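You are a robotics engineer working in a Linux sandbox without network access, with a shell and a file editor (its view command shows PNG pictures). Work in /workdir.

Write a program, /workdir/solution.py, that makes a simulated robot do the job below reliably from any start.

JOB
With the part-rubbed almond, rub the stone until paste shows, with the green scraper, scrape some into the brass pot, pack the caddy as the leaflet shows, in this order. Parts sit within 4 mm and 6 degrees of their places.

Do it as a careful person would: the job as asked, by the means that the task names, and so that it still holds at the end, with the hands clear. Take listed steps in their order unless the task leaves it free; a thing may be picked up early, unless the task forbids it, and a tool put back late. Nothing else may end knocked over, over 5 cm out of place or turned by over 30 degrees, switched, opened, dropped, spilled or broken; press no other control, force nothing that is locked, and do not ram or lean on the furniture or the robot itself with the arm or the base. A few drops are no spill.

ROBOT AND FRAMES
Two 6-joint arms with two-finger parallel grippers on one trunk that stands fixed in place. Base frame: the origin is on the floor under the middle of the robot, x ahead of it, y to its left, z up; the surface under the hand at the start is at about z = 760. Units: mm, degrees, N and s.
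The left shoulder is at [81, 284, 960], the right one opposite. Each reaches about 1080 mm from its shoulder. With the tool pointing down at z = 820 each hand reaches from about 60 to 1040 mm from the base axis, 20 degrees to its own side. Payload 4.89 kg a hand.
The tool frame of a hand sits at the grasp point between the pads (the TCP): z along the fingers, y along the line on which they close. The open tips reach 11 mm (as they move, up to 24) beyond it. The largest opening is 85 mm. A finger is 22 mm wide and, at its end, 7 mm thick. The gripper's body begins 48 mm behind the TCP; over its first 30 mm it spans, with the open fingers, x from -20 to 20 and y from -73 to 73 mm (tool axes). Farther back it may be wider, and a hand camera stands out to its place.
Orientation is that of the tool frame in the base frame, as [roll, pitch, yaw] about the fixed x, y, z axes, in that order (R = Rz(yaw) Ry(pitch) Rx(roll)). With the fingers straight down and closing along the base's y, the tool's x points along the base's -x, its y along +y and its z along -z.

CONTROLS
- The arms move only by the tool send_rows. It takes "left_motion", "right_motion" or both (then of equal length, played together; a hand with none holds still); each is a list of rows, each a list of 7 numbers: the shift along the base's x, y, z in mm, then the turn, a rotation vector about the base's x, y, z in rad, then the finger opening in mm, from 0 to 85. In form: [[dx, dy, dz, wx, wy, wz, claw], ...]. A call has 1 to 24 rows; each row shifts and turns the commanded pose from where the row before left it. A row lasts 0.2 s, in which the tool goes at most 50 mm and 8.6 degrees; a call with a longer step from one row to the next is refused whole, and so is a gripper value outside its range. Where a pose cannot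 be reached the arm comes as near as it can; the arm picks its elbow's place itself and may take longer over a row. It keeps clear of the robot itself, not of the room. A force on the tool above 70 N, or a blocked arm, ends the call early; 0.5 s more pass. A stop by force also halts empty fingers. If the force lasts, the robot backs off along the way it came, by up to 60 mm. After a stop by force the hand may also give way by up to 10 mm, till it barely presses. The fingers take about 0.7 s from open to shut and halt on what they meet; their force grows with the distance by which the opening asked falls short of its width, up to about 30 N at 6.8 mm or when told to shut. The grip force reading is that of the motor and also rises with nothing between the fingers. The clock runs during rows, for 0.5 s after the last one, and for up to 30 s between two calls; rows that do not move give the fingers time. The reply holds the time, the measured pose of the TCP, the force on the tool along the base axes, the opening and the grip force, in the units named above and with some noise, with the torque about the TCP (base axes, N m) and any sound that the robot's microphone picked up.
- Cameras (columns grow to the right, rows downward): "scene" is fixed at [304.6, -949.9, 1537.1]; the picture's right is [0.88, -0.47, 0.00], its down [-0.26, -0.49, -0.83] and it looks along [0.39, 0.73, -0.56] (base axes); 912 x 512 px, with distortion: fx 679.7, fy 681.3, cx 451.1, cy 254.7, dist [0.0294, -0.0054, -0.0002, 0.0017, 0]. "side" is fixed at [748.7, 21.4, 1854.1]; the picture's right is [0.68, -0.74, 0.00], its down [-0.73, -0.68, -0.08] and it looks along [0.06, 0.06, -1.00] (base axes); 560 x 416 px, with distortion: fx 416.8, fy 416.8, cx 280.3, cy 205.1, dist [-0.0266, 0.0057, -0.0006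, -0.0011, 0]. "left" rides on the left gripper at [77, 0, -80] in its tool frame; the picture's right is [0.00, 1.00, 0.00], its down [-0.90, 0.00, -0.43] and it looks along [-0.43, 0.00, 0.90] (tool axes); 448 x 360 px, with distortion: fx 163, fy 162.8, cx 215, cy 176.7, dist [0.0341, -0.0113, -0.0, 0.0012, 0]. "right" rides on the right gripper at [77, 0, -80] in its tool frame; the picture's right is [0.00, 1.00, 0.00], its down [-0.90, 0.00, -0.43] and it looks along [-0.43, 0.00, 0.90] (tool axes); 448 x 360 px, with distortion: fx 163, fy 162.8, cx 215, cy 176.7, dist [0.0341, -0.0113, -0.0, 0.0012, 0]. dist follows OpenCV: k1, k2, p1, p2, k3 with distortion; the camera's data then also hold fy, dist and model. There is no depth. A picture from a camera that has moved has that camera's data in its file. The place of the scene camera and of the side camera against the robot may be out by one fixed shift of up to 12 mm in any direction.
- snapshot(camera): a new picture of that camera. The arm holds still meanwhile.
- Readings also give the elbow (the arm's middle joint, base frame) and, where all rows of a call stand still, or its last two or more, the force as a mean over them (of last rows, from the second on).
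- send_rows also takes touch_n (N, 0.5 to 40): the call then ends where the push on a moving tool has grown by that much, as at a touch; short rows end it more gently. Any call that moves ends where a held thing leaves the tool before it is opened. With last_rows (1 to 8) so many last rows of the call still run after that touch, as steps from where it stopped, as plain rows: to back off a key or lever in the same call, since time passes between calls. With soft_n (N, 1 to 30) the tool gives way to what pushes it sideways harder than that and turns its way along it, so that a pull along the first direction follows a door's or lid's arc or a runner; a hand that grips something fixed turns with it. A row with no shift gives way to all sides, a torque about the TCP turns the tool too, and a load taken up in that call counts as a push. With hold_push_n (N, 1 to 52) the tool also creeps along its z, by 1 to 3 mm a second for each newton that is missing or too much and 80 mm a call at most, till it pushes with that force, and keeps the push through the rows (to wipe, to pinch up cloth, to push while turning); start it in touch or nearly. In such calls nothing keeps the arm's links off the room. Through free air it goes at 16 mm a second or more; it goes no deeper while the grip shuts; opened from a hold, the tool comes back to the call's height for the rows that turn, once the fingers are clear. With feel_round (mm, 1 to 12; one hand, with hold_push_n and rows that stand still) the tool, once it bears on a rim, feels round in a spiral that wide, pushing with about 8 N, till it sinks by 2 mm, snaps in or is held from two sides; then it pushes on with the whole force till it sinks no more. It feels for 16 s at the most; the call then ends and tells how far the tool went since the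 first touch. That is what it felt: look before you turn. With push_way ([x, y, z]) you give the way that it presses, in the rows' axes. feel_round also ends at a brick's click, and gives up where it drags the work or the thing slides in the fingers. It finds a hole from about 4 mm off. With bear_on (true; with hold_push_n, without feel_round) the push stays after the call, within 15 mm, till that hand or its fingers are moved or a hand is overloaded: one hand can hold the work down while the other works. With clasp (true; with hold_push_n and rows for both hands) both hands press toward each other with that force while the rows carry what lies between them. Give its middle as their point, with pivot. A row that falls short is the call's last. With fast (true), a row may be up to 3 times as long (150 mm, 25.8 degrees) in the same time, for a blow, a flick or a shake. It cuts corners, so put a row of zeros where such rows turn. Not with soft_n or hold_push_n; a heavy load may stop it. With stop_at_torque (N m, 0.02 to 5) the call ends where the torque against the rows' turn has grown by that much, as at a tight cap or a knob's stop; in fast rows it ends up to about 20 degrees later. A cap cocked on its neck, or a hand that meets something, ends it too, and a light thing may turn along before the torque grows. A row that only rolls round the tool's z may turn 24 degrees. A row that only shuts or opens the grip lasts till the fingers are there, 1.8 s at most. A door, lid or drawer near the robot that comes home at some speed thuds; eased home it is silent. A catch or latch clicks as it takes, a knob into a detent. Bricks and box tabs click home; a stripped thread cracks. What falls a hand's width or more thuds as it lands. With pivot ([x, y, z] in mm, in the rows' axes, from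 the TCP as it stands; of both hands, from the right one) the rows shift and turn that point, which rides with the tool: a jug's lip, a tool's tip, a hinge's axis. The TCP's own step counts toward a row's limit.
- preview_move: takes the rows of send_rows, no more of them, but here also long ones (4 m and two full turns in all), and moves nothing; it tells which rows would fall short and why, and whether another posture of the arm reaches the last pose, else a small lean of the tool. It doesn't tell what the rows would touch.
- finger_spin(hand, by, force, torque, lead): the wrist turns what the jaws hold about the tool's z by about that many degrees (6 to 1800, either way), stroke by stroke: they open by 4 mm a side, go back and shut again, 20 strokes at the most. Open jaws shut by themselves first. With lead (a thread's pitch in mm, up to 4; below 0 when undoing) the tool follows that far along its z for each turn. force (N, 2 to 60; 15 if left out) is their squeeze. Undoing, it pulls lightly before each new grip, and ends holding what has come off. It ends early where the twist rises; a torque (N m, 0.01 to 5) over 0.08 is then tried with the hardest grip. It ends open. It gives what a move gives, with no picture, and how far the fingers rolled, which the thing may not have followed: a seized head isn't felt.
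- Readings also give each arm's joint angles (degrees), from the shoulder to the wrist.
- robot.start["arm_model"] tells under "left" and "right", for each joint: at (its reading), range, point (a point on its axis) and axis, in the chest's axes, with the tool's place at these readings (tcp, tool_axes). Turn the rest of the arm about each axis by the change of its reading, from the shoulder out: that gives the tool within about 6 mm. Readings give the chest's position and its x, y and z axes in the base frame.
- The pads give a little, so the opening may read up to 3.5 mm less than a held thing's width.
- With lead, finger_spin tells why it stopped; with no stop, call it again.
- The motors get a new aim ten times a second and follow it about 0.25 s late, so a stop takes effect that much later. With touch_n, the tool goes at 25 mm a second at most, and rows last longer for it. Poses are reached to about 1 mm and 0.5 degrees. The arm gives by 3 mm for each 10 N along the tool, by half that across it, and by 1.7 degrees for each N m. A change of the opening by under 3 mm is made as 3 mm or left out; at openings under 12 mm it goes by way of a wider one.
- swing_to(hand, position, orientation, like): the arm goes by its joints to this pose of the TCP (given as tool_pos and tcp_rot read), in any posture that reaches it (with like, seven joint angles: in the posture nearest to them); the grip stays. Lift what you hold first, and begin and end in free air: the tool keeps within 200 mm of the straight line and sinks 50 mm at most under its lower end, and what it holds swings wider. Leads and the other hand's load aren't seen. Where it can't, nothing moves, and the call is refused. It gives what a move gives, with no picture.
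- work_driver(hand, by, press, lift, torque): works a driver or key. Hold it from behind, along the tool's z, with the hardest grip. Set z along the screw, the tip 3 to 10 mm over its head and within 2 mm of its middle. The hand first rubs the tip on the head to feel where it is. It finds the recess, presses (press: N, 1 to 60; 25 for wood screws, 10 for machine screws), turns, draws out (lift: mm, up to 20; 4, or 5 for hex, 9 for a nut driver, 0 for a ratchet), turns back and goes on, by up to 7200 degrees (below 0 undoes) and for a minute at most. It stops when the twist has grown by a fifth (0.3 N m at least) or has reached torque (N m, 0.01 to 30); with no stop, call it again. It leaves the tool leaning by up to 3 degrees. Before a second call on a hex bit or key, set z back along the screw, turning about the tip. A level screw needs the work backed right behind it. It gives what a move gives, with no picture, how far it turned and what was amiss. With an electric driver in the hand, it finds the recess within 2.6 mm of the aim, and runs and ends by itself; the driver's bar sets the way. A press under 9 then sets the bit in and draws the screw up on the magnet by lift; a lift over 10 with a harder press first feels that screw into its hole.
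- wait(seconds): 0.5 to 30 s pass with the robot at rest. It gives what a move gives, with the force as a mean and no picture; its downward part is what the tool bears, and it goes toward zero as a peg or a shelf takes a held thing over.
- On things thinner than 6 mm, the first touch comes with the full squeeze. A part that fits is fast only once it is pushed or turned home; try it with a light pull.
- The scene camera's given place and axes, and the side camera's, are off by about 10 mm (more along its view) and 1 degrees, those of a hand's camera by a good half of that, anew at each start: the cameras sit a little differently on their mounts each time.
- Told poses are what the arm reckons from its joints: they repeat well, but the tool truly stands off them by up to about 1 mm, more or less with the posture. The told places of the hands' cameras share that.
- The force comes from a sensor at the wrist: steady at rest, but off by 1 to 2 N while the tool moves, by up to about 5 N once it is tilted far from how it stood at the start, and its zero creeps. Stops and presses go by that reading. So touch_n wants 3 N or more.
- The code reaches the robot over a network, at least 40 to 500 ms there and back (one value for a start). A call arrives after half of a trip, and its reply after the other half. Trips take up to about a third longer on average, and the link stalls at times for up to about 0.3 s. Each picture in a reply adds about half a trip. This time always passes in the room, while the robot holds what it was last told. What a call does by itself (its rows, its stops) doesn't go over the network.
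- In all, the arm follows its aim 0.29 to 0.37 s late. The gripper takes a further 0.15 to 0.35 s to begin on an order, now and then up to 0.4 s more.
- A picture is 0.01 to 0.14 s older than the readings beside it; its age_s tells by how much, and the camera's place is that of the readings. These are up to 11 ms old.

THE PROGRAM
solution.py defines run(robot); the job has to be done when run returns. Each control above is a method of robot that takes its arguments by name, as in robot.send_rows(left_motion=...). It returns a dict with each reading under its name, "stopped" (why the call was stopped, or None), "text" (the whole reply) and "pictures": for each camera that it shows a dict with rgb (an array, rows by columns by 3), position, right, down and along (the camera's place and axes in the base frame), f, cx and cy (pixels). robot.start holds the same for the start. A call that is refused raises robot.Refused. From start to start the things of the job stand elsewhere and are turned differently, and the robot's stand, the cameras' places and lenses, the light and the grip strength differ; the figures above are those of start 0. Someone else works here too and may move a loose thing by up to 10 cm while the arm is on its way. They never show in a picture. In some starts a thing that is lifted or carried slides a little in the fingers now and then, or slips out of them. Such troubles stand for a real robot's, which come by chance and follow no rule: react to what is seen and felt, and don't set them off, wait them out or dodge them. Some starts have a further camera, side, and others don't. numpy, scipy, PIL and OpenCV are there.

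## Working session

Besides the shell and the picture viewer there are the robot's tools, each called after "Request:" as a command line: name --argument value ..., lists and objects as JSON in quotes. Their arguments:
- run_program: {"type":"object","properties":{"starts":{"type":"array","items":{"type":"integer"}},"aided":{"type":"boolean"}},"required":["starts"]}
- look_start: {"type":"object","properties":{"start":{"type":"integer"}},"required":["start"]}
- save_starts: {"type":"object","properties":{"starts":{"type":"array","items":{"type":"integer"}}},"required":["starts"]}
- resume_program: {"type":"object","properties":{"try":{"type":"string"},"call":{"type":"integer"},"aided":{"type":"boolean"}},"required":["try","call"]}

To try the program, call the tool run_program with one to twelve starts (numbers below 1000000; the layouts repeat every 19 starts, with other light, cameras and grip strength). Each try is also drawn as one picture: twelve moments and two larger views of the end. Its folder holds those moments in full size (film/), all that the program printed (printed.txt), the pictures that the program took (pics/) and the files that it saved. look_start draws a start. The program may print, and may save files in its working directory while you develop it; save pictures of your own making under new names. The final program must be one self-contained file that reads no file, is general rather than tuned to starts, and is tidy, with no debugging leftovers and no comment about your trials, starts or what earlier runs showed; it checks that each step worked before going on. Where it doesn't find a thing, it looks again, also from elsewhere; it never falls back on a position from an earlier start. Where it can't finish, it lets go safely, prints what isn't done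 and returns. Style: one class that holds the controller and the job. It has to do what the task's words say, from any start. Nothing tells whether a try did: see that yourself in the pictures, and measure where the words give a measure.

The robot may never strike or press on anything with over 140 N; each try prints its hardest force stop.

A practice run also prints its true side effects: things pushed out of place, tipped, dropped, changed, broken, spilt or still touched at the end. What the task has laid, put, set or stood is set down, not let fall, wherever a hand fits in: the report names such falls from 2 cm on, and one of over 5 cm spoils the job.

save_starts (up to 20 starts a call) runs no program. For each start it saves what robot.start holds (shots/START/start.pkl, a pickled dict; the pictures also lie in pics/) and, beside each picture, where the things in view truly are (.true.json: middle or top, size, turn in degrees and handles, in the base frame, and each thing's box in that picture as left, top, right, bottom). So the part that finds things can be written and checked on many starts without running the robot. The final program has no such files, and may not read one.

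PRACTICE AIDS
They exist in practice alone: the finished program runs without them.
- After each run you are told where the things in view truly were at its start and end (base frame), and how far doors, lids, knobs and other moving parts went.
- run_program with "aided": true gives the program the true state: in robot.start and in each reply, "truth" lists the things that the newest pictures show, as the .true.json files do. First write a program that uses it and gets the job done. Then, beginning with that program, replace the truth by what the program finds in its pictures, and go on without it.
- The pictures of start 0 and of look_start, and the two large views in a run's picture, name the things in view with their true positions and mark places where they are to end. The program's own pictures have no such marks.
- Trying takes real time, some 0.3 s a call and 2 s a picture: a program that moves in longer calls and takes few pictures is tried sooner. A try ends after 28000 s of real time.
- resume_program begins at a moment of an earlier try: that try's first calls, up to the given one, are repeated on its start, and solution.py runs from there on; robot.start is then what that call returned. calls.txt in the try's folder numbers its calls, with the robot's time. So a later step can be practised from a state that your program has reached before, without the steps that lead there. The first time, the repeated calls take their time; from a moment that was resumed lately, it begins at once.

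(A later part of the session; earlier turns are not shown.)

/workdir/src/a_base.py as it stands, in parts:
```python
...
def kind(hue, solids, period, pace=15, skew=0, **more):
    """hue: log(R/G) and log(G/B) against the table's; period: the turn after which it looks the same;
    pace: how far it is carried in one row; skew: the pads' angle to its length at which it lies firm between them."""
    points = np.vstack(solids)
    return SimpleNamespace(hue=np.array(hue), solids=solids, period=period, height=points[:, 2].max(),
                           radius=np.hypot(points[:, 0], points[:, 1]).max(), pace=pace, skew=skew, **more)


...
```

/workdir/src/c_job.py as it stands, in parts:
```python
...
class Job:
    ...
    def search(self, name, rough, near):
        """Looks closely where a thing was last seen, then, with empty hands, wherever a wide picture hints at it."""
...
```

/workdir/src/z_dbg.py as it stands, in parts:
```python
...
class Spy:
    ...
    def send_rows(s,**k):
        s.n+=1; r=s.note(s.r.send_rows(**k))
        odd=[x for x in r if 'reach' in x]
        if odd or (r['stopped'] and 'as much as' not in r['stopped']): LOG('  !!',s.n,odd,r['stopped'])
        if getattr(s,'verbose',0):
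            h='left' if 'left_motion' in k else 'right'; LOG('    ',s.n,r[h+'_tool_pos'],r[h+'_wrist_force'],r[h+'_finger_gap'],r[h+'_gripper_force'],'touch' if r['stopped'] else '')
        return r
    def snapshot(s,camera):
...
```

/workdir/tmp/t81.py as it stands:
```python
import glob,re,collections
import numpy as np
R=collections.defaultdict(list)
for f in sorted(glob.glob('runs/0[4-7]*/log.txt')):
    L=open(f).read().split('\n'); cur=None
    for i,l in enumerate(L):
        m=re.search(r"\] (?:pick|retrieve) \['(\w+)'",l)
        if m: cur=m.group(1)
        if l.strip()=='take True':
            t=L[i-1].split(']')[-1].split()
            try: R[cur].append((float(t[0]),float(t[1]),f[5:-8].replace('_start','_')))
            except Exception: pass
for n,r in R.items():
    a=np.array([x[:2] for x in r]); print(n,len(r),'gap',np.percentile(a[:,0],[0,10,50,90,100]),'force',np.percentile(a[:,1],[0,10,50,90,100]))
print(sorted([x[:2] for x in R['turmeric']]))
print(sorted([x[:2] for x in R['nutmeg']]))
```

Request:
resume_program --try "runs/079_start3008" --call 327 --aided true

```text
start 3008: the program ran to its end; ended at 950 s after 168 calls; force stops 0; side effects: turmeric broken; picture: runs/081_start3008/film.png
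truly, at the start (base frame, mm): part-rubbed almond middle [886.0, -241.0, 779.0], turned 152.0 degrees; rubbing stone middle [887.0, -227.0, 769.0], turned -86.0 degrees; green scraper middle [631.0, -20.0, 767.0], turned -6.0 degrees; brass pot middle [791.0, -370.0, 773.0], turned -94.0 degrees; teak caddy middle [604.0, -221.0, 769.0], turned -60.0 degrees; face-pack spatula middle [614.0, -547.0, 764.0], turned 13.0 degrees; sandalwood stick middle [644.0, 42.0, 768.0], turned -158.0 degrees; turmeric root middle [692.0, 118.0, 767.0], turned -23.0 degrees; nutmeg middle [660.0, 177.0, 769.0], turned -11.0 degrees; pot lid middle [628.0, -462.0, 773.0], turned -88.0 degrees; almond middle [790.0, 132.0, 764.0], turned 26.0 degrees; almond middle [775.0, -14.0, 764.0], turned -54.0 degrees; almond middle [814.0, 48.0, 768.0], turned 101.0 degrees; wide steel bowl middle [829.0, 43.0, 776.0], turned -94.0 degrees; almond middle [833.0, 59.0, 768.0], turned 76.0 degrees; almond middle [829.0, 29.0, 768.0], turned -74.0 degrees
truly, at the end (base frame, mm): part-rubbed almond middle [878.0, -261.0, 779.0], turned 156.0 degrees; rubbing stone middle [889.0, -227.0, 769.0], turned -86.0 degrees; green scraper middle [635.0, -20.0, 767.0], turned -6.0 degrees; brass pot middle [670.0, -308.0, 783.0], turned -101.0 degrees; teak caddy middle [604.0, -221.0, 769.0], turned -60.0 degrees; face-pack spatula middle [614.0, -547.0, 764.0], turned 13.0 degrees; sandalwood stick middle [644.0, 42.0, 768.0], turned -158.0 degrees; turmeric root middle [692.0, 118.0, 767.0], turned -22.0 degrees; nutmeg middle [648.0, -240.0, 779.0], turned -61.0 degrees; pot lid middle [669.0, -308.0, 803.0], turned -88.0 degrees; almond middle [790.0, 132.0, 764.0], turned 26.0 degrees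; almond middle [814.0, 48.0, 768.0], turned 101.0 degrees; almond middle [833.0, 59.0, 768.0], turned 76.0 degrees; almond middle [775.0, -14.0, 764.0], turned -54.0 degrees; wide steel bowl middle [829.0, 43.0, 776.0], turned -94.0 degrees; almond middle [829.0, 29.0, 768.0], turned -74.0 degrees
27.6 [690.9, 118.1, 785.7]
now 13.7/10/1.7 10.8/0/1.3 10.8/0/1.4 11.6/0/1.3 11.2/0/1.5 10.8/0/1.8 10.8/0/1.3 10.8/0/1.4 10.8/0/1.3 10.8/0/1.5 10.8/0/1.5 10.8/0/1.3 10.8/0/1.4 11.6/0/1.5
two 10.4/42/2.3 10.8/0/1.1 10.8/0/1.1 11.2/0/1.3 11.2/0/1.2 10.8/0/1.1 10.8/0/1.6 10.8/0/1.1 10.8/0/1.3 10.8/0/1.2 10.8/0/1.3 10.8/0/1.3 10.8/0/1.3 11.2/0/1.3
rows 10.8/0/3.0 10.8/0/1.9 11.6/0/2.5 11.2/0/2.1 10.8/0/2.2 10.8/0/1.9 10.8/0/2.1 10.8/0/2.0 10.8/0/1.8 10.8/0/2.0 10.8/0/2.0 10.8/0/1.9 11.6/0/3.0 11.2/0/2.0
w12 12.0/0/1.3 12.0/0/1.4 12.3/0/1.3 12.3/0/1.4 12.0/0/1.3 12.0/0/1.3 12.0/0/1.4 12.0/0/1.3 12.0/0/1.3 12.0/0/1.5 12.0/0/1.3 12.0/0/1.3 12.3/0/1.3 12.0/0/1.3
two12 12.0/0/1.4 12.0/0/1.2 12.3/0/1.4 12.3/0/1.4 12.0/0/1.3 12.0/0/1.1 12.0/0/1.1 12.0/0/1.3 12.0/0/1.3 12.0/0/1.2 12.0/0/1.3 12.0/0/1.3 12.3/0/1.1 12.0/0/1.1
```

```bash
cd /workdir; cat >> tmp/t81.py <<'E'
for n in ('nutmeg','turmeric'):
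    by=collections.defaultdict(list)
    for g,f,i in R[n]: by[i[:3]].append(f)
    for k,v in by.items():
        s=open(glob.glob(f'runs/{k}_*/solution.py')[0]).read(); print(n,k,re.search(r'"%s": kind.*?shut=([\d.]+).*?tips=([\d.]+)'%n,s,re.S).groups(),sorted(v))
E
python3 tmp/t81.py | tail -24
cat > solution.py <<'E'
def run(robot):
    t=[robot.start['clock']]
    def g(*o):
        r=robot.send_rows(right_motion=[[0,0,0,0,0,0,x] for x in o]); d=r['clock']-t[0]; t[0]=r['clock']
        return r['right_finger_gap'],r['right_gripper_force'],d
    for k,seq,n in (('w12',[[12.1]],40),('two12',[[17],[12.1]],25),('now',[[11.3]],60)):
        print('\n'+k,end=' ')
        for i in range(n):
            for o in seq: s=g(*o)
            print('%.1f/%.0f/%.1f'%s,end=' '); g(28)
            if s[1]>25 or s[1]<0.1: return
E
```

```text
turmeric 62 gap [10.7  13.63 14.   14.1  14.1 ] force [ 2.    4.51  6.5   8.59 11.  ]
sandalwood 63 gap [16.3 18.3 18.4 18.5 22.3] force [16.1  16.72 18.2  20.16 21.9 ]
spatula 66 gap [ 3.1  10.7  10.85 11.2  11.3 ] force [ 7.8  15.95 18.4  21.6  24.3 ]
None 10 gap [18.8  18.8  19.1  19.56 20.1 ] force [3.5 3.5 4.8 5.8 5.8]
[(10.7, 3.8), (12.5, 2.0), (12.5, 4.0), (13.3, 4.1), (13.3, 4.4), (13.3, 7.2), (13.6, 10.4), (13.9, 4.2), (13.9, 4.9), (13.9, 5.8), (13.9, 6.2), (13.9, 7.1), (13.9, 7.1), (13.9, 7.7), (13.9, 8.5), (13.9, 8.6), (14.0, 4.7), (14.0, 5.1), (14.0, 5.4), (14.0, 5.6), (14.0, 5.7), (14.0, 5.7), (14.0, 5.7), (14.0, 5.9), (14.0, 6.0), (14.0, 6.0), (14.0, 6.1), (14.0, 6.5), (14.0, 6.5), (14.0, 6.6), (14.0, 7.0), (14.0, 7.3), (14.0, 7.3), (14.0, 7.4), (14.0, 7.4), (14.0, 7.4), (14.0, 7.5), (14.0, 7.9), (14.0, 7.9), (14.0, 8.0), (14.0, 8.1), (14.0, 8.3), (14.0, 8.6), (14.0, 8.7), (14.0, 9.4), (14.0, 10.8), (14.0, 11.0), (14.1, 4.5), (14.1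, 4.6), (14.1, 5.0), (14.1, 5.3), (14.1, 5.8), (14.1, 5.9), (14.1, 5.9), (14.1, 6.1), (14.1, 6.2), (14.1, 6.2), (14.1, 6.5), (14.1, 6.6), (14.1, 7.4), (14.1, 7.5), (14.1, 7.7)]
[(15.9, 36.4), (18.0, 11.9), (18.0, 21.7), (18.3, 9.4), (18.3, 20.2), (18.4, 9.6), (18.5, 28.7), (18.5, 28.8), (18.7, 5.0), (18.7, 5.5), (18.7, 5.6), (18.7, 6.8), (18.7, 7.0), (18.7, 7.0), (18.7, 8.6), (18.7, 8.7), (18.7, 12.6), (18.7, 19.4), (18.8, 4.0), (18.8, 4.5), (18.8, 5.0), (18.8, 5.4), (18.8, 5.6), (18.8, 5.8), (18.8, 6.5), (18.8, 7.2), (18.8, 7.9), (18.8, 17.8), (18.9, 6.1), (18.9, 6.5), (18.9, 6.7), (18.9, 7.2), (18.9, 7.7), (18.9, 8.4), (18.9, 8.9), (19.1, 6.2), (19.1, 6.5), (19.1, 9.7), (19.1, 12.3), (19.1, 12.5), (19.2, 6.2), (19.2, 7.3), (19.2, 7.9), (19.2, 8.2), (19.2, 8.6), (19.2, 8.8), (19.2, 9.5), (19.2, 10.1), (19.2, 10.4), (19.2, 12.4), (19.2, 13.7), (19.2, 16.3), (19.4, 5.5), (19.5, 4.8), (19.5, 5.4), (19.5, 5.6), (19.5, 5.9), (19.5, 6.2), (19.5, 6.4), (19.6, 4.4), (19.6, 4.6), (19.6, 4.9), (19.6, 5.1), (19.6, 5.3), (19.6, 5.4), (19.6, 5.5), (19.6, 5.8), (19.6, 5.9), (19.6, 5.9), (19.6, 6.0), (19.6, 6.1), (19.6, 6.2), (19.6, 6.7), (19.6, 6.8), (19.6, 6.8), (19.6, 7.1), (19.6, 7.2), (19.6, 7.3), (19.7, 4.4), (19.7, 5.3)]
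nutmeg 042 ('17', '3.8') [5.9]
nutmeg 043 ('15', '3.8') [4.4, 5.3, 5.6, 6.2, 8.6, 8.8, 9.5, 10.4, 11.9, 12.3, 12.4, 12.5, 12.6, 13.7, 16.3, 17.8, 19.4, 20.2, 21.7, 36.4]
nutmeg 044 ('16.8', '3.8') [5.3, 5.4, 5.9, 6.7, 7.2, 7.9]
nutmeg 046 ('16.8', '3.8') [4.9, 5.1, 5.4, 5.9, 6.2, 6.2, 6.8, 7.1, 7.3]
nutmeg 047 ('16.8', '3.8') [4.4, 5.4, 5.5, 5.8, 6.1, 6.4, 6.8, 28.7, 28.8]
nutmeg 055 ('16.8', '3.8') [4.6, 4.8, 5.5, 6.0, 6.2, 7.3, 8.2, 9.7, 10.1]
nutmeg 058 ('16.2', '3.8') [5.0, 7.2]
nutmeg 070 ('16.2', '3.8') [4.5, 5.5, 5.8, 6.1, 6.5, 6.5, 6.7, 6.8, 7.0, 7.7, 7.9, 8.7]
nutmeg 077 ('16.2', '3.8') [4.0, 5.6, 7.0, 7.2, 8.4, 8.6, 9.6]
nutmeg 078 ('16.2', '3.8') [5.0, 5.6, 6.5, 8.9, 9.4]
turmeric 042 ('11.5', '1.8') [7.4]
turmeric 044 ('11.3', '1.8') [5.4, 5.9, 7.1, 7.3, 7.7, 11.0]
turmeric 046 ('11.3', '1.8') [5.7, 5.9, 6.2, 6.5, 7.0, 7.5, 7.9, 8.1, 8.7]
turmeric 047 ('11.3', '1.8') [2.0, 3.8, 4.0, 4.1, 4.4, 4.9, 5.1, 5.3, 5.7, 6.1, 7.2]
turmeric 055 ('11.3', '1.8') [4.2, 4.7, 5.7, 6.5, 6.5, 7.4, 7.7, 8.5, 8.6]
turmeric 070 ('11.3', '1.8') [5.8, 5.8, 5.9, 6.0, 6.0, 6.1, 6.2, 6.6, 7.3, 7.9, 8.3, 10.4]
turmeric 077 ('11.3', '1.8') [4.6, 6.6, 7.1, 7.4, 7.4, 7.5, 8.6]
turmeric 078 ('11.3', '1.8') [4.5, 5.0, 5.6, 6.2, 8.0, 9.4, 10.8]
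```

Request:
resume_program --try "runs/079_start3008" --call 327 --aided true

```text
start 3008: the program ran to its end; ended at 737 s after 16 calls; force stops 0; side effects: turmeric broken; picture: runs/082_start3008/film.png
truly, at the start (base frame, mm): part-rubbed almond middle [886.0, -241.0, 779.0], turned 152.0 degrees; rubbing stone middle [887.0, -227.0, 769.0], turned -86.0 degrees; green scraper middle [631.0, -20.0, 767.0], turned -6.0 degrees; brass pot middle [791.0, -370.0, 773.0], turned -94.0 degrees; teak caddy middle [604.0, -221.0, 769.0], turned -60.0 degrees; face-pack spatula middle [614.0, -547.0, 764.0], turned 13.0 degrees; sandalwood stick middle [644.0, 42.0, 768.0], turned -158.0 degrees; turmeric root middle [692.0, 118.0, 767.0], turned -23.0 degrees; nutmeg middle [660.0, 177.0, 769.0], turned -11.0 degrees; pot lid middle [628.0, -462.0, 773.0], turned -88.0 degrees; almond middle [790.0, 132.0, 764.0], turned 26.0 degrees; almond middle [775.0, -14.0, 764.0], turned -54.0 degrees; almond middle [814.0, 48.0, 768.0], turned 101.0 degrees; wide steel bowl middle [829.0, 43.0, 776.0], turned -94.0 degrees; almond middle [833.0, 59.0, 768.0], turned 76.0 degrees; almond middle [829.0, 29.0, 768.0], turned -74.0 degrees
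truly, at the end (base frame, mm): part-rubbed almond middle [878.0, -261.0, 779.0], turned 156.0 degrees; rubbing stone middle [889.0, -227.0, 769.0], turned -86.0 degrees; green scraper middle [635.0, -20.0, 767.0], turned -6.0 degrees; teak caddy middle [604.0, -221.0, 769.0], turned -60.0 degrees; face-pack spatula middle [614.0, -547.0, 764.0], turned 13.0 degrees; sandalwood stick middle [644.0, 42.0, 768.0], turned -158.0 degrees; turmeric root middle [692.0, 118.0, 767.0], turned -22.0 degrees; nutmeg middle [648.0, -240.0, 779.0], turned -61.0 degrees; pot lid middle [669.0, -308.0, 803.0], turned -88.0 degrees; almond middle [790.0, 132.0, 764.0], turned 26.0 degrees; almond middle [814.0, 48.0, 768.0], turned 101.0 degrees; left table drawer middle [664.0, 94.0, 645.0], slid to 0.0 (shut 0.0, open 300.0); almond middle [833.0, 59.0, 768.0], turned 76.0 degrees; almond middle [775.0, -14.0, 764.0], turned -54.0 degrees; wide steel bowl middle [829.0, 43.0, 776.0], turned -94.0 degrees; almond middle [829.0, 29.0, 768.0], turned -74.0 degrees
truly, parts that move: left table drawer slides from 0 (shut) to 300 (open) mm: 0 at the start, 0 to 0 on the way, 0 at the end

w12 14.1/6/1.5 14.1/5/1.5 14.1/8/1.3 14.1/5/1.4 14.1/5/1.3 14.1/8/1.5 14.1/5/1.3 15.6/0/2.5
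```

```bash
cd /workdir; cat > solution.py <<'E'
import numpy as np
def run(robot):
    t=[robot.start['clock']]; log=open('log.txt','w')
    def rows(x):
        r=robot.send_rows(right_motion=[[float(v) for v in y] for y in x]); d=r['clock']-t[0]; t[0]=r['clock']
        return r['right_finger_gap'],r['right_gripper_force'],d
    def g(*o): return rows([[0,0,0,0,0,0,x] for x in o])
    rows([[0,0,20,0,0,0,28]]*2+[[(627-690.9-1)/5,(-19.2-118.1)/5,0,0,0,np.radians(16.3/5),28]]*5+[[0,0,0,0,0,0,28]]+[[0,0,-7,0,0,0,28]]*5)
    S=dict(s12=lambda:g(12.1),s11=lambda:g(11.3),s13=lambda:g(13.2),s10=lambda:g(10),ramp=lambda:g(24,20.5,17,12.1),
           two=lambda:[g(17),g(11.3)][1],mov=lambda:rows([[0,0,0.1*(-1)**i,0,0,0,11.3] for i in range(8)]),
           movramp=lambda:rows([[0,0,0.1*(-1)**i,0,0,0,max(11.3,24-1.2*i)] for i in range(16)]))
    out={k:[] for k in S}
    for i in range(20):
        for k,f in S.items(): out[k].append('%.1f/%.0f/%.1f'%f()); g(28)
    for k,v in out.items(): print(k,*v,file=log,flush=True)
E
```

```text
(no output)
```

Request:
resume_program --try "runs/079_start3008" --call 327 --aided true

```text
start 3008: the program ran to its end; ended at 1279 s after 341 calls; force stops 0; side effects: none; picture: runs/083_start3008/film.png
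truly, at the start (base frame, mm): part-rubbed almond middle [886.0, -241.0, 779.0], turned 152.0 degrees; rubbing stone middle [887.0, -227.0, 769.0], turned -86.0 degrees; green scraper middle [631.0, -20.0, 767.0], turned -6.0 degrees; brass pot middle [791.0, -370.0, 773.0], turned -94.0 degrees; teak caddy middle [604.0, -221.0, 769.0], turned -60.0 degrees; face-pack spatula middle [614.0, -547.0, 764.0], turned 13.0 degrees; sandalwood stick middle [644.0, 42.0, 768.0], turned -158.0 degrees; turmeric root middle [692.0, 118.0, 767.0], turned -23.0 degrees; nutmeg middle [660.0, 177.0, 769.0], turned -11.0 degrees; pot lid middle [628.0, -462.0, 773.0], turned -88.0 degrees; almond middle [790.0, 132.0, 764.0], turned 26.0 degrees; almond middle [775.0, -14.0, 764.0], turned -54.0 degrees; almond middle [814.0, 48.0, 768.0], turned 101.0 degrees; wide steel bowl middle [829.0, 43.0, 776.0], turned -94.0 degrees; almond middle [833.0, 59.0, 768.0], turned 76.0 degrees; almond middle [829.0, 29.0, 768.0], turned -74.0 degrees
truly, at the end (base frame, mm): part-rubbed almond middle [878.0, -261.0, 779.0], turned 156.0 degrees; rubbing stone middle [889.0, -227.0, 769.0], turned -86.0 degrees; green scraper middle [683.0, -89.0, 767.0], turned -5.0 degrees; brass pot middle [670.0, -308.0, 783.0], turned -101.0 degrees; teak caddy middle [604.0, -221.0, 769.0], turned -60.0 degrees; face-pack spatula middle [614.0, -547.0, 764.0], turned 13.0 degrees; sandalwood stick middle [644.0, 42.0, 768.0], turned -158.0 degrees; turmeric root middle [692.0, 118.0, 767.0], turned -23.0 degrees; nutmeg middle [648.0, -240.0, 779.0], turned -61.0 degrees; pot lid middle [669.0, -308.0, 803.0], turned -88.0 degrees; almond middle [775.0, -14.0, 764.0], turned -54.0 degrees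; left table drawer middle [664.0, 94.0, 645.0], slid to 0.0 (shut 0.0, open 300.0); almond middle [814.0, 48.0, 768.0], turned 101.0 degrees; almond middle [829.0, 29.0, 768.0], turned -74.0 degrees; wide steel bowl middle [829.0, 43.0, 776.0], turned -94.0 degrees; almond middle [833.0, 59.0, 768.0], turned 76.0 degrees
truly, parts that move: left table drawer slides from 0 (shut) to 300 (open) mm: 0 at the start, 0 to 0 on the way, 0 at the end
```

```bash
cd /workdir; cat runs/083_start3008/log.txt
```

```text
s12 11.6/0/1.4 12.3/0/1.8 12.0/0/1.6 12.0/0/1.3 12.3/0/1.5 12.0/0/1.3 12.0/0/1.3 11.6/0/1.7 11.6/0/1.3 12.3/0/1.4 12.0/0/1.5 12.0/0/1.4 11.6/0/1.4 12.0/0/1.4 12.0/0/1.4 11.6/0/1.5 11.6/0/1.3 12.3/0/1.3 12.0/0/1.3 11.6/0/1.3
s11 11.6/0/1.4 11.2/0/1.3 10.8/0/1.4 10.8/0/1.4 11.2/0/1.3 11.2/0/1.3 10.8/0/1.3 11.6/0/1.4 10.8/0/1.3 11.6/0/1.7 11.2/0/1.5 11.2/0/1.4 11.6/0/1.3 11.2/0/1.3 10.8/0/1.3 11.6/0/1.3 11.6/0/1.3 11.2/0/1.3 10.8/0/1.4 11.6/0/1.3
s13 12.7/0/1.3 13.1/0/1.3 12.7/0/1.5 12.7/0/1.3 13.1/0/1.4 13.1/0/1.3 12.7/0/1.3 12.7/0/1.3 12.7/0/1.4 13.7/0/1.3 13.1/0/1.3 13.1/0/1.3 12.7/0/1.4 13.1/0/1.4 12.7/0/1.5 12.7/0/1.3 13.7/0/1.4 13.1/0/1.3 12.7/0/1.3 12.7/0/1.3
s10 9.7/0/1.3 10.4/0/1.4 10.1/0/1.3 10.1/0/1.4 10.4/0/1.5 10.1/0/1.5 9.7/0/1.4 9.7/0/1.3 9.7/0/1.5 10.4/0/1.3 10.1/0/1.3 10.1/0/1.3 9.7/0/1.5 10.1/0/1.3 10.1/0/1.4 9.7/0/1.3 9.1/0/1.4 10.4/0/1.3 10.1/0/1.3 9.7/0/1.4
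ramp 12.3/0/1.7 12.0/0/2.1 11.6/0/1.8 11.6/0/1.7 12.0/0/1.7 12.0/0/1.7 11.6/0/1.7 12.0/0/1.9 12.3/0/1.8 12.0/0/1.9 12.0/0/2.1 11.6/0/1.9 12.3/0/1.7 12.0/0/1.8 11.6/0/1.7 12.3/0/2.0 12.0/0/2.1 12.0/0/1.9 11.6/0/1.8 12.0/0/1.7
two 11.2/0/1.4 10.8/0/1.2 11.6/0/1.3 11.6/0/1.1 11.2/0/1.1 10.8/0/1.4 11.6/0/1.3 11.2/0/1.3 11.6/0/1.4 11.2/0/1.4 10.8/0/1.4 11.6/0/1.7 11.2/0/1.1 10.8/0/1.3 11.6/0/1.3 11.6/0/1.3 11.2/0/1.3 10.8/0/1.2 11.6/0/1.3 10.8/0/1.3
mov 11.2/0/2.9 10.8/0/3.0 11.6/0/2.7 11.6/0/2.7 11.2/0/2.7 10.8/0/2.9 11.6/0/2.5 11.2/0/2.7 11.6/0/2.7 11.2/0/2.9 10.8/0/2.7 11.6/0/2.9 11.2/0/2.7 10.8/0/2.7 11.6/0/2.9 11.6/0/2.7 11.2/0/2.7 10.8/0/2.9 11.6/0/2.7 10.8/0/2.9
movramp 11.2/0/4.3 10.8/0/4.2 10.8/0/4.5 11.2/0/4.4 11.2/0/4.8 12.0/0/4.1 11.6/0/4.4 11.6/0/4.7 11.6/0/4.3 11.2/0/4.4 11.2/0/4.1 11.6/0/4.3 11.2/0/4.3 12.0/0/4.3 10.8/0/4.8 11.6/0/4.3 11.2/0/4.4 10.8/0/4.4 11.6/0/4.3 10.8/0/4.2
```

```bash
cd /workdir; cat > solution.py <<'E'
import numpy as np
def run(robot):
    t=[robot.start['clock']]; log=open('log.txt','w'); R=[robot.start]
    def rows(x):
        R[0]=r=robot.send_rows(right_motion=[[float(v) for v in y] for y in x]); d=r['clock']-t[0]; t[0]=r['clock']
        return r['right_finger_gap'],r['right_gripper_force'],d
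    def g(*o): return rows([[0,0,0,0,0,0,x] for x in o])
    rows([[0,0,20,0,0,0,28]]*2)
    for _ in range(3):
        tr=robot.snapshot(camera='scene')['truth']; s=[x for x in (tr['things'] if isinstance(tr,dict) else tr) if x['name']=='green scraper'][0]
        a=np.radians(s['yaw']); d=np.array(s['centre'][:2])-12*np.array([np.cos(a),np.sin(a)])-R[0]['right_tool_pos'][:2]
        w=np.radians((s['yaw']+180-R[0]['right_tcp_rot'][2]+180)%360-180)
        rows([[*d/6,0,0,0,w/6,28]]*6)
    rows([[0,0,-7,0,0,0,28]]*5)
    S=dict(s12=lambda:g(12.1),s11=lambda:g(11.3),s13=lambda:g(13.0),s10=lambda:g(10),ramp=lambda:g(24,20.5,17,12.1),
           two=lambda:[g(17),g(11.3)][1],mov=lambda:rows([[0,0,0.1*(-1)**i,0,0,0,11.3] for i in range(8)]),
           movramp=lambda:rows([[0,0,0.1*(-1)**i,0,0,0,max(11.3,24-1.2*i)] for i in range(16)]))
    out={k:[] for k in S}
    for i in range(18):
        for k,f in S.items(): out[k].append('%.1f/%.0f/%.1f'%f()); g(28)
    for k,v in out.items(): print(k,*v,file=log,flush=True)
E
```

```text
(no output)
```

Request:
resume_program --try "runs/079_start3008" --call 327 --aided true

```text
start 3008: the program ran to its end; ended at 1242 s after 314 calls; force stops 0; side effects: none; picture: runs/084_start3008/film.png
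truly, at the start (base frame, mm): part-rubbed almond middle [886.0, -241.0, 779.0], turned 152.0 degrees; rubbing stone middle [887.0, -227.0, 769.0], turned -86.0 degrees; green scraper middle [631.0, -20.0, 767.0], turned -6.0 degrees; brass pot middle [791.0, -370.0, 773.0], turned -94.0 degrees; teak caddy middle [604.0, -221.0, 769.0], turned -60.0 degrees; face-pack spatula middle [614.0, -547.0, 764.0], turned 13.0 degrees; sandalwood stick middle [644.0, 42.0, 768.0], turned -158.0 degrees; turmeric root middle [692.0, 118.0, 767.0], turned -23.0 degrees; nutmeg middle [660.0, 177.0, 769.0], turned -11.0 degrees; pot lid middle [628.0, -462.0, 773.0], turned -88.0 degrees; almond middle [790.0, 132.0, 764.0], turned 26.0 degrees; almond middle [775.0, -14.0, 764.0], turned -54.0 degrees; almond middle [814.0, 48.0, 768.0], turned 101.0 degrees; wide steel bowl middle [829.0, 43.0, 776.0], turned -94.0 degrees; almond middle [833.0, 59.0, 768.0], turned 76.0 degrees; almond middle [829.0, 29.0, 768.0], turned -74.0 degrees
truly, at the end (base frame, mm): part-rubbed almond middle [878.0, -261.0, 779.0], turned 156.0 degrees; rubbing stone middle [889.0, -227.0, 769.0], turned -86.0 degrees; green scraper middle [682.0, -90.0, 767.0], turned -5.0 degrees; brass pot middle [670.0, -308.0, 783.0], turned -101.0 degrees; teak caddy middle [604.0, -221.0, 769.0], turned -60.0 degrees; face-pack spatula middle [614.0, -547.0, 764.0], turned 13.0 degrees; sandalwood stick middle [644.0, 42.0, 768.0], turned -158.0 degrees; turmeric root middle [692.0, 118.0, 767.0], turned -23.0 degrees; nutmeg middle [648.0, -240.0, 779.0], turned -61.0 degrees; pot lid middle [669.0, -308.0, 803.0], turned -88.0 degrees; almond middle [775.0, -14.0, 764.0], turned -54.0 degrees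; almond middle [814.0, 48.0, 768.0], turned 101.0 degrees; almond middle [829.0, 29.0, 768.0], turned -74.0 degrees; wide steel bowl middle [829.0, 43.0, 776.0], turned -94.0 degrees; almond middle [833.0, 59.0, 768.0], turned 76.0 degrees; almond middle [849.0, 41.0, 768.0], turned -89.0 degrees
truly, parts that move: left table drawer slides from 0 (shut) to 300 (open) mm: 0 at the start, 0 to 0 on the way, 0 at the end
```

```bash
cd /workdir; cat runs/084_start3008/log.txt
```

```text
s12 14.1/17/1.5 14.1/16/1.3 14.1/21/1.6 14.1/20/1.5 14.1/20/1.7 14.1/16/1.3 14.1/20/1.5 14.1/21/1.4 14.1/17/1.5 14.1/20/2.2 14.1/17/1.6 14.1/18/1.3 14.1/20/1.6 14.1/17/1.3 14.1/16/1.3 14.1/17/1.5 14.1/20/1.6 14.1/16/1.6
s11 14.1/17/1.5 14.1/16/1.6 14.1/16/1.5 14.1/16/1.4 14.1/17/1.4 14.1/17/1.7 14.1/17/1.7 14.1/18/1.5 14.1/17/1.5 14.1/17/1.5 14.1/16/1.5 14.1/18/1.7 14.1/17/1.7 14.1/17/1.6 14.1/17/1.5 14.1/17/1.6 14.1/17/1.6 14.1/17/1.5
s13 14.1/2/1.4 14.1/2/1.5 14.1/2/1.4 14.1/2/1.3 14.1/2/1.3 14.1/3/1.5 14.1/2/1.3 14.1/2/1.4 14.1/2/1.3 14.1/2/1.4 14.1/3/1.2 14.1/2/1.3 14.1/3/1.4 14.1/2/1.3 14.1/3/1.3 14.1/2/1.3 14.1/2/1.3 14.1/2/1.4
s10 14.1/19/1.3 14.1/18/2.0 14.1/19/1.5 14.1/19/1.5 14.1/19/1.3 14.1/19/1.3 14.1/19/1.3 14.1/19/1.3 14.1/19/1.3 14.1/18/2.1 14.1/19/1.7 14.1/18/1.6 14.1/19/2.0 14.1/18/1.3 14.1/18/1.3 14.1/18/2.1 14.1/20/2.0 14.1/19/1.9
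ramp 14.1/18/2.0 14.1/18/1.8 14.1/18/1.7 14.1/18/1.8 14.1/18/1.7 14.1/18/1.9 14.1/18/2.0 14.1/18/1.9 14.1/18/2.3 14.1/18/1.8 14.1/18/2.1 14.1/18/2.1 14.1/17/1.8 14.1/18/1.7 14.1/18/2.3 14.1/18/1.9 14.1/18/1.8 14.1/18/1.8
two 14.1/18/1.1 14.1/18/1.2 14.1/20/2.2 14.1/20/1.4 14.1/18/1.5 14.1/17/1.6 14.1/18/1.5 14.1/17/1.5 14.1/16/1.1 14.1/20/1.5 14.1/18/1.7 14.1/18/1.1 14.1/17/1.6 14.1/16/1.1 14.1/17/1.3 14.1/19/1.1 14.1/18/1.5 14.1/17/1.5
mov 14.1/17/2.9 14.1/17/2.9 14.1/17/2.5 14.1/17/2.9 14.1/16/2.9 14.1/17/3.0 14.1/17/3.0 14.1/17/3.0 14.1/17/3.3 14.1/17/2.8 14.1/17/2.7 14.1/17/2.7 14.1/17/2.9 14.1/20/2.9 14.1/17/2.9 14.1/18/2.5 14.1/17/3.0 14.1/17/3.0
movramp 14.1/18/4.6 14.1/16/4.4 14.1/17/4.4 14.1/17/4.3 14.1/20/4.3 14.1/18/4.6 14.1/19/4.3 14.1/18/4.7 14.1/17/4.7 14.1/20/4.3 14.1/19/4.4 14.1/18/4.4 14.1/20/4.4 14.1/20/4.4 14.1/20/4.3 14.1/20/4.3 14.1/18/4.3 14.1/20/4.5
```

```bash
cd /workdir; cat > solution.py <<'E'
import numpy as np
def run(robot):
    t=[robot.start['clock']]; log=open('log.txt','w')
    def rd(r): return '%.1f/%.0f/%.1f'%(r['right_finger_gap'],r['right_gripper_force'],r['clock']-t[0])
    def rows(x): return robot.send_rows(right_motion=[[float(v) for v in y] for y in x])
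    print(list(robot.preview_move(right_motion=[[0,0,1,0,0,0,28]])),file=log)
    for i in range(70):
        r=rows([[0,0,0.1*(-1)**i,0,0,0,11.3]]); o=[rd(r)]
        for _ in range(3): r=robot.wait(seconds=0.5); o.append(rd(r))
        print(*o,file=log,flush=True,end=' | ' if i%2==0 else '\n')
        if r['right_gripper_force']<0.1: return
        t[0]=rows([[0,0,0,0,0,0,28]])['clock']
E
```

```text
(no output)
```

Request:
resume_program --try "runs/079_start3008" --call 327 --aided true

```text
start 3008: the program ran to its end; ended at 731 s after 15 calls; force stops 0; side effects: turmeric broken; picture: runs/085_start3008/film.png
truly, at the start (base frame, mm): part-rubbed almond middle [886.0, -241.0, 779.0], turned 152.0 degrees; rubbing stone middle [887.0, -227.0, 769.0], turned -86.0 degrees; green scraper middle [631.0, -20.0, 767.0], turned -6.0 degrees; brass pot middle [791.0, -370.0, 773.0], turned -94.0 degrees; teak caddy middle [604.0, -221.0, 769.0], turned -60.0 degrees; face-pack spatula middle [614.0, -547.0, 764.0], turned 13.0 degrees; sandalwood stick middle [644.0, 42.0, 768.0], turned -158.0 degrees; turmeric root middle [692.0, 118.0, 767.0], turned -23.0 degrees; nutmeg middle [660.0, 177.0, 769.0], turned -11.0 degrees; pot lid middle [628.0, -462.0, 773.0], turned -88.0 degrees; almond middle [790.0, 132.0, 764.0], turned 26.0 degrees; almond middle [775.0, -14.0, 764.0], turned -54.0 degrees; almond middle [814.0, 48.0, 768.0], turned 101.0 degrees; wide steel bowl middle [829.0, 43.0, 776.0], turned -94.0 degrees; almond middle [833.0, 59.0, 768.0], turned 76.0 degrees; almond middle [829.0, 29.0, 768.0], turned -74.0 degrees
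truly, at the end (base frame, mm): part-rubbed almond middle [878.0, -261.0, 779.0], turned 156.0 degrees; rubbing stone middle [889.0, -227.0, 769.0], turned -86.0 degrees; green scraper middle [635.0, -20.0, 767.0], turned -6.0 degrees; teak caddy middle [604.0, -221.0, 769.0], turned -60.0 degrees; face-pack spatula middle [614.0, -547.0, 764.0], turned 13.0 degrees; sandalwood stick middle [644.0, 42.0, 768.0], turned -158.0 degrees; turmeric root middle [692.0, 118.0, 767.0], turned -22.0 degrees; nutmeg middle [648.0, -240.0, 779.0], turned -61.0 degrees; pot lid middle [669.0, -308.0, 803.0], turned -88.0 degrees; almond middle [790.0, 132.0, 764.0], turned 26.0 degrees; almond middle [814.0, 48.0, 768.0], turned 101.0 degrees; left table drawer middle [664.0, 94.0, 645.0], slid to 0.0 (shut 0.0, open 300.0); almond middle [833.0, 59.0, 768.0], turned 76.0 degrees; almond middle [775.0, -14.0, 764.0], turned -54.0 degrees; wide steel bowl middle [829.0, 43.0, 776.0], turned -94.0 degrees; almond middle [829.0, 29.0, 768.0], turned -74.0 degrees
truly, parts that move: left table drawer slides from 0 (shut) to 300 (open) mm: 0 at the start, 0 to 0 on the way, 0 at the end
```

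```bash
cd /workdir; cat runs/085_start3008/log.txt
```

```text
['stopped', 'text', 'every row is in reach', 'truth', 'pictures']
10.4/34/2.6 11.2/0/3.8 11.2/0/4.9 11.2/0/6.0 | 11.2/0/1.5 11.2/0/2.6 11.2/0/3.8 11.2/0/4.9
11.2/0/1.4 11.2/0/2.5 11.2/0/3.8 11.2/0/4.9 | 
```

```bash
cd /workdir; cat > solution.py <<'E'
import numpy as np
def run(robot):
    t=[robot.start['clock']]; log=open('log.txt','w'); n=[0]
    def rd(r): return '%.1f/%.0f/%.1f'%(r['right_finger_gap'],r['right_gripper_force'],r['clock']-t[0])+('!' if r['stopped'] else '')
    def tick(o):
        n[0]+=1
        return robot.send_rows(right_motion=[[0,0,0,0,0,0,o]],left_motion=[[0,0,5*(-1)**n[0],0,0,0,85]])
    for i in range(50):
        o=[]
        for _ in range(3):
            r=tick(11.3); o.append(rd(r))
            if r['right_gripper_force']>20 and r['right_finger_gap']<14.5: break
        print(*o,file=log,flush=True,end=' | ' if i%3<2 else '\n')
        if r['right_gripper_force']<0.1: print(r['text'][-300:],file=log); return
        t[0]=robot.send_rows(right_motion=[[0,0,0,0,0,0,28]])['clock']
E
```

```text
(no output)
```

Request:
resume_program --try "runs/079_start3008" --call 327

```text
start 3008: the program ran to its end; ended at 950 s after 200 calls; force stops 0; side effects: none; picture: runs/086_start3008/film.png
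truly, at the start (base frame, mm): part-rubbed almond middle [886.0, -241.0, 779.0], turned 152.0 degrees; rubbing stone middle [887.0, -227.0, 769.0], turned -86.0 degrees; green scraper middle [631.0, -20.0, 767.0], turned -6.0 degrees; brass pot middle [791.0, -370.0, 773.0], turned -94.0 degrees; teak caddy middle [604.0, -221.0, 769.0], turned -60.0 degrees; face-pack spatula middle [614.0, -547.0, 764.0], turned 13.0 degrees; sandalwood stick middle [644.0, 42.0, 768.0], turned -158.0 degrees; turmeric root middle [692.0, 118.0, 767.0], turned -23.0 degrees; nutmeg middle [660.0, 177.0, 769.0], turned -11.0 degrees; pot lid middle [628.0, -462.0, 773.0], turned -88.0 degrees; almond middle [790.0, 132.0, 764.0], turned 26.0 degrees; almond middle [775.0, -14.0, 764.0], turned -54.0 degrees; almond middle [814.0, 48.0, 768.0], turned 101.0 degrees; wide steel bowl middle [829.0, 43.0, 776.0], turned -94.0 degrees; almond middle [833.0, 59.0, 768.0], turned 76.0 degrees; almond middle [829.0, 29.0, 768.0], turned -74.0 degrees
truly, at the end (base frame, mm): part-rubbed almond middle [878.0, -261.0, 779.0], turned 156.0 degrees; rubbing stone middle [889.0, -227.0, 769.0], turned -86.0 degrees; green scraper middle [635.0, -20.0, 767.0], turned -6.0 degrees; brass pot middle [670.0, -308.0, 783.0], turned -101.0 degrees; teak caddy middle [604.0, -221.0, 769.0], turned -60.0 degrees; face-pack spatula middle [614.0, -547.0, 764.0], turned 13.0 degrees; sandalwood stick middle [644.0, 42.0, 768.0], turned -158.0 degrees; turmeric root middle [693.0, 117.0, 767.0], turned -23.0 degrees; nutmeg middle [648.0, -240.0, 779.0], turned -61.0 degrees; pot lid middle [669.0, -308.0, 803.0], turned -88.0 degrees; almond middle [790.0, 132.0, 764.0], turned 26.0 degrees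; almond middle [814.0, 48.0, 768.0], turned 101.0 degrees; left table drawer middle [664.0, 94.0, 645.0], slid to 0.0 (shut 0.0, open 300.0); almond middle [833.0, 59.0, 768.0], turned 76.0 degrees; almond middle [775.0, -14.0, 764.0], turned -54.0 degrees; wide steel bowl middle [829.0, 43.0, 776.0], turned -94.0 degrees
truly, parts that move: left table drawer slides from 0 (shut) to 300 (open) mm: 0 at the start, 0 to 0 on the way, 0 at the end
```

```bash
cd /workdir; cat runs/086_start3008/log.txt
```

```text
13.7/10/1.5 13.7/10/2.5 13.7/10/3.4 | 13.7/9/1.6 13.7/10/2.6 13.7/9/3.5 | 13.7/9/1.5 13.7/10/2.4 13.7/9/3.4
13.7/9/1.5 13.7/9/2.4 13.7/9/3.4 | 14.1/8/1.5 14.1/8/2.4 14.1/8/3.4 | 14.1/8/1.5 14.1/9/2.5 14.1/8/3.4
14.1/8/1.5 14.1/8/2.4 14.1/8/3.3 | 14.1/9/1.5 14.1/8/2.4 14.1/8/3.4 | 14.1/8/1.5 14.1/8/2.5 14.1/8/3.4
14.1/8/1.5 14.1/8/2.4 14.1/8/3.4 | 14.1/8/1.5 14.1/8/2.5 14.1/8/3.4 | 14.1/8/1.5 14.1/8/2.4 14.1/8/3.4
14.1/8/1.5 14.1/8/2.5 14.1/8/3.4 | 14.1/8/1.5 14.1/7/2.5 14.1/8/3.4 | 14.1/9/1.6 14.1/8/2.5 14.1/8/3.4
14.1/8/1.5 14.1/8/2.5 14.1/9/3.4 | 14.1/8/1.7 14.1/8/2.7 14.1/8/3.6 | 14.1/8/1.5 14.1/9/2.5 14.1/9/3.4
14.1/8/1.6 14.1/8/2.5 14.1/8/3.4 | 14.1/8/1.5 14.1/8/2.4 14.1/8/3.3 | 14.1/8/1.5 14.1/8/2.4 14.1/8/3.3
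14.1/8/1.5 14.1/9/2.5 14.1/8/3.4 | 14.1/9/1.5 14.1/8/2.4 14.1/8/3.4 | 14.1/9/1.5 14.1/9/2.4 14.1/9/3.4
14.1/8/1.5 14.1/9/2.5 14.1/8/3.4 | 14.1/8/1.5 14.1/8/2.5 14.1/8/3.4 | 14.1/8/1.5 14.1/9/2.4 14.1/8/3.4
14.1/9/1.5 14.1/8/2.5 14.1/8/3.4 | 14.1/9/1.6 14.1/8/2.5 14.1/8/3.4 | 14.1/8/1.5 14.1/8/2.4 14.1/9/3.3
14.1/8/1.5 14.1/8/2.4 14.1/8/3.4 | 14.1/9/1.5 14.1/9/2.4 14.1/8/3.3 | 14.1/8/1.5 14.1/8/2.4 14.1/8/3.4
14.1/9/1.6 14.1/8/2.5 14.1/8/3.4 | 14.1/8/1.5 14.1/8/2.4 14.1/8/3.5 | 14.1/8/1.5 14.1/8/2.6 14.1/8/3.5
14.1/8/1.5 14.1/8/2.5 14.1/8/3.4 | 14.1/8/1.5 14.1/8/2.5 14.1/8/3.4 | 14.1/8/1.5 14.1/8/2.4 14.1/8/3.4
14.1/8/1.5 14.1/8/2.4 14.1/8/3.3 | 14.1/8/1.5 14.1/8/2.4 14.1/8/3.4 | 14.1/8/1.5 14.1/8/2.4 14.1/8/3.4
14.1/8/1.5 14.1/8/2.5 14.1/8/3.4 | 14.1/8/1.6 14.1/8/2.5 14.1/8/3.4 | 14.1/8/1.5 14.1/8/2.4 14.1/8/3.3
14.1/9/1.6 14.1/8/2.6 14.1/8/3.5 | 14.1/8/1.5 14.1/8/2.4 14.1/8/3.3 | 14.1/8/1.5 14.1/8/2.4 14.1/8/3.4
14.1/8/1.5 14.1/8/2.5 14.1/8/3.4 | 14.1/8/1.5 14.1/8/2.5 14.1/8/3.4 | 
```

```bash
cd /workdir; cat > solution.py <<'E'
import numpy as np, time
def run(robot):
    t=[robot.start['clock']]; log=open('log.txt','w'); n=[0]; rg=np.random.default_rng(1)
    def rd(r): return '%.1f/%.0f/%.1f'%(r['right_finger_gap'],r['right_gripper_force'],r['clock']-t[0])+('!' if r['stopped'] else '')
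    def tick(o):
        n[0]+=1
        return robot.send_rows(right_motion=[[0,0,0,0,0,0,o]],left_motion=[[0,0,5*(-1)**n[0],0,0,0,85]])
    def one(o): return robot.send_rows(right_motion=[[0,0,0,0,0,0,o]])
    for f,N in ((tick,80),(one,60)):
        print('\n',f.__name__,file=log)
        for i in range(N):
            time.sleep(rg.uniform(0,0.1))
            r=f(11.3); print(rd(r),file=log,flush=True,end=' ')
            if not 0.1<r['right_gripper_force']<25: return
            t[0]=one(float(rg.uniform(24,32)))['clock']
E
```

```text
(no output)
```

Request:
resume_program --try "runs/079_start3008" --call 327

```text
start 3008: the program ran to its end; ended at 773 s after 41 calls; force stops 0; side effects: turmeric broken; picture: runs/087_start3008/film.png
truly, at the start (base frame, mm): part-rubbed almond middle [886.0, -241.0, 779.0], turned 152.0 degrees; rubbing stone middle [887.0, -227.0, 769.0], turned -86.0 degrees; green scraper middle [631.0, -20.0, 767.0], turned -6.0 degrees; brass pot middle [791.0, -370.0, 773.0], turned -94.0 degrees; teak caddy middle [604.0, -221.0, 769.0], turned -60.0 degrees; face-pack spatula middle [614.0, -547.0, 764.0], turned 13.0 degrees; sandalwood stick middle [644.0, 42.0, 768.0], turned -158.0 degrees; turmeric root middle [692.0, 118.0, 767.0], turned -23.0 degrees; nutmeg middle [660.0, 177.0, 769.0], turned -11.0 degrees; pot lid middle [628.0, -462.0, 773.0], turned -88.0 degrees; almond middle [790.0, 132.0, 764.0], turned 26.0 degrees; almond middle [775.0, -14.0, 764.0], turned -54.0 degrees; almond middle [814.0, 48.0, 768.0], turned 101.0 degrees; wide steel bowl middle [829.0, 43.0, 776.0], turned -94.0 degrees; almond middle [833.0, 59.0, 768.0], turned 76.0 degrees; almond middle [829.0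, 29.0, 768.0], turned -74.0 degrees
truly, at the end (base frame, mm): part-rubbed almond middle [878.0, -261.0, 779.0], turned 156.0 degrees; rubbing stone middle [889.0, -227.0, 769.0], turned -86.0 degrees; green scraper middle [635.0, -20.0, 767.0], turned -6.0 degrees; teak caddy middle [604.0, -221.0, 769.0], turned -60.0 degrees; face-pack spatula middle [614.0, -547.0, 764.0], turned 13.0 degrees; sandalwood stick middle [644.0, 42.0, 768.0], turned -158.0 degrees; turmeric root middle [692.0, 117.0, 767.0], turned -22.0 degrees; nutmeg middle [648.0, -240.0, 779.0], turned -61.0 degrees; pot lid middle [669.0, -308.0, 803.0], turned -88.0 degrees; almond middle [790.0, 132.0, 764.0], turned 26.0 degrees; almond middle [814.0, 48.0, 768.0], turned 101.0 degrees; left table drawer middle [664.0, 94.0, 645.0], slid to 0.0 (shut 0.0, open 300.0); almond middle [833.0, 59.0, 768.0], turned 76.0 degrees; almond middle [775.0, -14.0, 764.0], turned -54.0 degrees; wide steel bowl middle [829.0, 43.0, 776.0], turned -94.0 degrees; almond middle [829.0, 29.0, 768.0], turned -74.0 degrees
truly, parts that move: left table drawer slides from 0 (shut) to 300 (open) mm: 0 at the start, 0 to 0 on the way, 0 at the end
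```

```bash
cd /workdir; cat runs/087_start3008/log.txt
```

```text
 tick
12.3/17/1.6 12.3/2/1.6 12.3/3/1.6 12.3/1/1.6 12.3/3/1.6 12.3/2/1.5 12.3/2/1.5 12.3/3/1.5 12.3/2/1.6 12.3/2/1.6 12.3/2/1.6 12.3/3/1.6 12.0/4/1.6 12.3/2/1.6 12.3/2/1.6 12.3/2/1.5 12.3/3/1.5 12.3/3/1.6 12.3/2/1.5 12.3/3/1.6 12.0/0/1.6 
```

```bash
cd /workdir; cat >> tmp/t81.py <<'E'
print('====')
st={i:f for g,f,i in R['lid']}; st.update({i:f for g,f,i in R['scraper']})
for n in ('turmeric','nutmeg','sandalwood'):
    print(n,' '.join('%.0f:%.1f/%.0f'%(s,g,f) for s,g,f in sorted((st[i],g,f) for g,f,i in R[n] if i in st and i[:3]>'043')))
E
python3 tmp/t81.py | sed -n '/====/,$p'
cat > solution.py <<'E'
import numpy as np, time
def run(robot):
    t=[robot.start['clock']]; log=open('log.txt','w'); n=[0]; rg=np.random.default_rng(1)
    def rd(r): return '%.1f/%.1f'%(r['right_finger_gap'],r['right_gripper_force'])+('!' if r['clock']-t[0]>2 else '')
    def one(o): return robot.send_rows(right_motion=[[0,0,0,0,0,0,o]])
    ac=np.array([np.sin(np.radians(22.3)),np.cos(np.radians(22.3))]); at=np.zeros(2)
    for o,N in ((12.8,60),(12.3,50),(11.8,40)):
        print('\n',o,file=log)
        for i in range(N):
            time.sleep(rg.uniform(0,0.1))
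            r=one(o); print(rd(r),file=log,flush=True,end=' ')
            if r['right_finger_gap']<13.2: return
            one(float(rg.uniform(24,32)))
            new=np.array([rg.uniform(-1,1),np.radians(rg.uniform(-1.5,1.5))]); d=new-at; at=new
            t[0]=robot.send_rows(right_motion=[[*map(float,d[0]*ac),0,0,0,float(d[1]),28]])['clock']
E
```

```text
====
turmeric 19:14.0/6 20:14.0/6 22:14.1/4 22:14.1/5 23:13.9/6 23:13.9/4 24:14.0/7 24:14.0/6 24:14.1/5 25:14.1/6 25:14.0/8 25:14.1/7 26:13.9/7 26:13.9/8 26:13.3/4 26:14.1/5 26:14.0/6 27:10.7/4 27:12.5/2 27:12.5/4 27:13.9/5 28:14.0/6 28:14.1/6 29:13.3/7 29:14.0/6 30:14.1/6 30:13.3/4 30:14.0/5 31:13.9/9 31:14.1/6 32:13.9/6 32:14.0/8 32:14.0/5 32:14.0/6 32:14.0/9 32:14.0/11 32:14.0/6 33:14.0/11 34:14.0/5 34:14.0/7 35:14.1/6 36:13.9/8 36:14.0/6 36:13.9/7 37:14.1/6 38:14.1/8 38:14.1/8 39:14.1/7 39:14.1/6 40:14.0/8 40:14.0/8 40:14.0/7 41:14.0/8 41:14.0/6 41:14.0/7 42:14.0/7 42:13.6/10 43:14.0/7 44:14.0/9 44:14.0/9 44:14.0/8
nutmeg 19:18.8/5 19:19.6/6 20:19.2/6 22:18.7/5 23:18.7/6 23:19.6/5 24:18.8/7 24:19.6/5 24:18.8/4 24:18.8/4 25:18.8/6 25:19.6/7 25:19.2/7 26:19.2/8 26:19.6/7 26:19.6/6 26:19.6/7 26:19.5/5 27:19.7/4 28:18.7/6 28:19.6/5 29:18.5/29 29:18.5/29 29:19.5/6 30:18.9/6 30:18.8/5 30:19.4/6 31:19.1/10 31:19.6/5 32:18.7/7 32:18.7/7 32:19.6/6 32:18.8/6 32:18.9/9 32:19.5/5 33:19.6/7 34:19.7/5 34:19.6/6 35:18.9/6 36:19.2/10 36:19.6/6 36:18.4/10 37:19.2/8 38:19.6/6 38:19.6/7 39:18.8/6 39:18.9/8 40:19.6/7 40:18.9/7 40:18.9/8 41:18.9/7 41:19.6/6 41:19.1/6 42:18.7/9 42:18.8/8 43:18.7/9 44:19.5/6 44:18.7/7 44:18.3/9
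sandalwood 19:17.2/17 19:18.4/19 20:18.3/21 22:18.5/22 23:18.4/19 23:18.8/19 24:18.4/18 24:18.4/19 24:18.4/18 25:18.4/18 25:18.4/19 25:18.4/18 26:18.5/18 26:18.4/18 26:16.3/19 26:18.5/18 26:18.3/18 27:16.5/16 27:18.3/16 27:18.3/16 28:18.3/18 28:18.4/18 29:18.5/18 29:18.5/18 30:18.3/17 30:18.4/17 30:22.0/22 30:22.3/20 31:18.8/17 31:18.4/18 32:18.3/18 32:18.4/18 32:18.5/18 32:18.4/19 32:18.5/18 32:18.5/22 32:18.5/19 33:18.5/21 34:18.4/19 34:18.5/20 35:18.5/17 36:18.4/19 36:18.5/17 36:18.4/17 37:18.5/18 38:18.4/19 38:18.5/18 39:18.4/18 39:18.4/19 40:18.5/19 40:18.4/19 40:18.4/18 41:18.4/20 41:18.4/19 41:18.3/20 42:18.5/17 42:18.3/16 43:18.4/21 44:18.5/17 44:18.5/17 44:18.3/17 44:18.7/16
```

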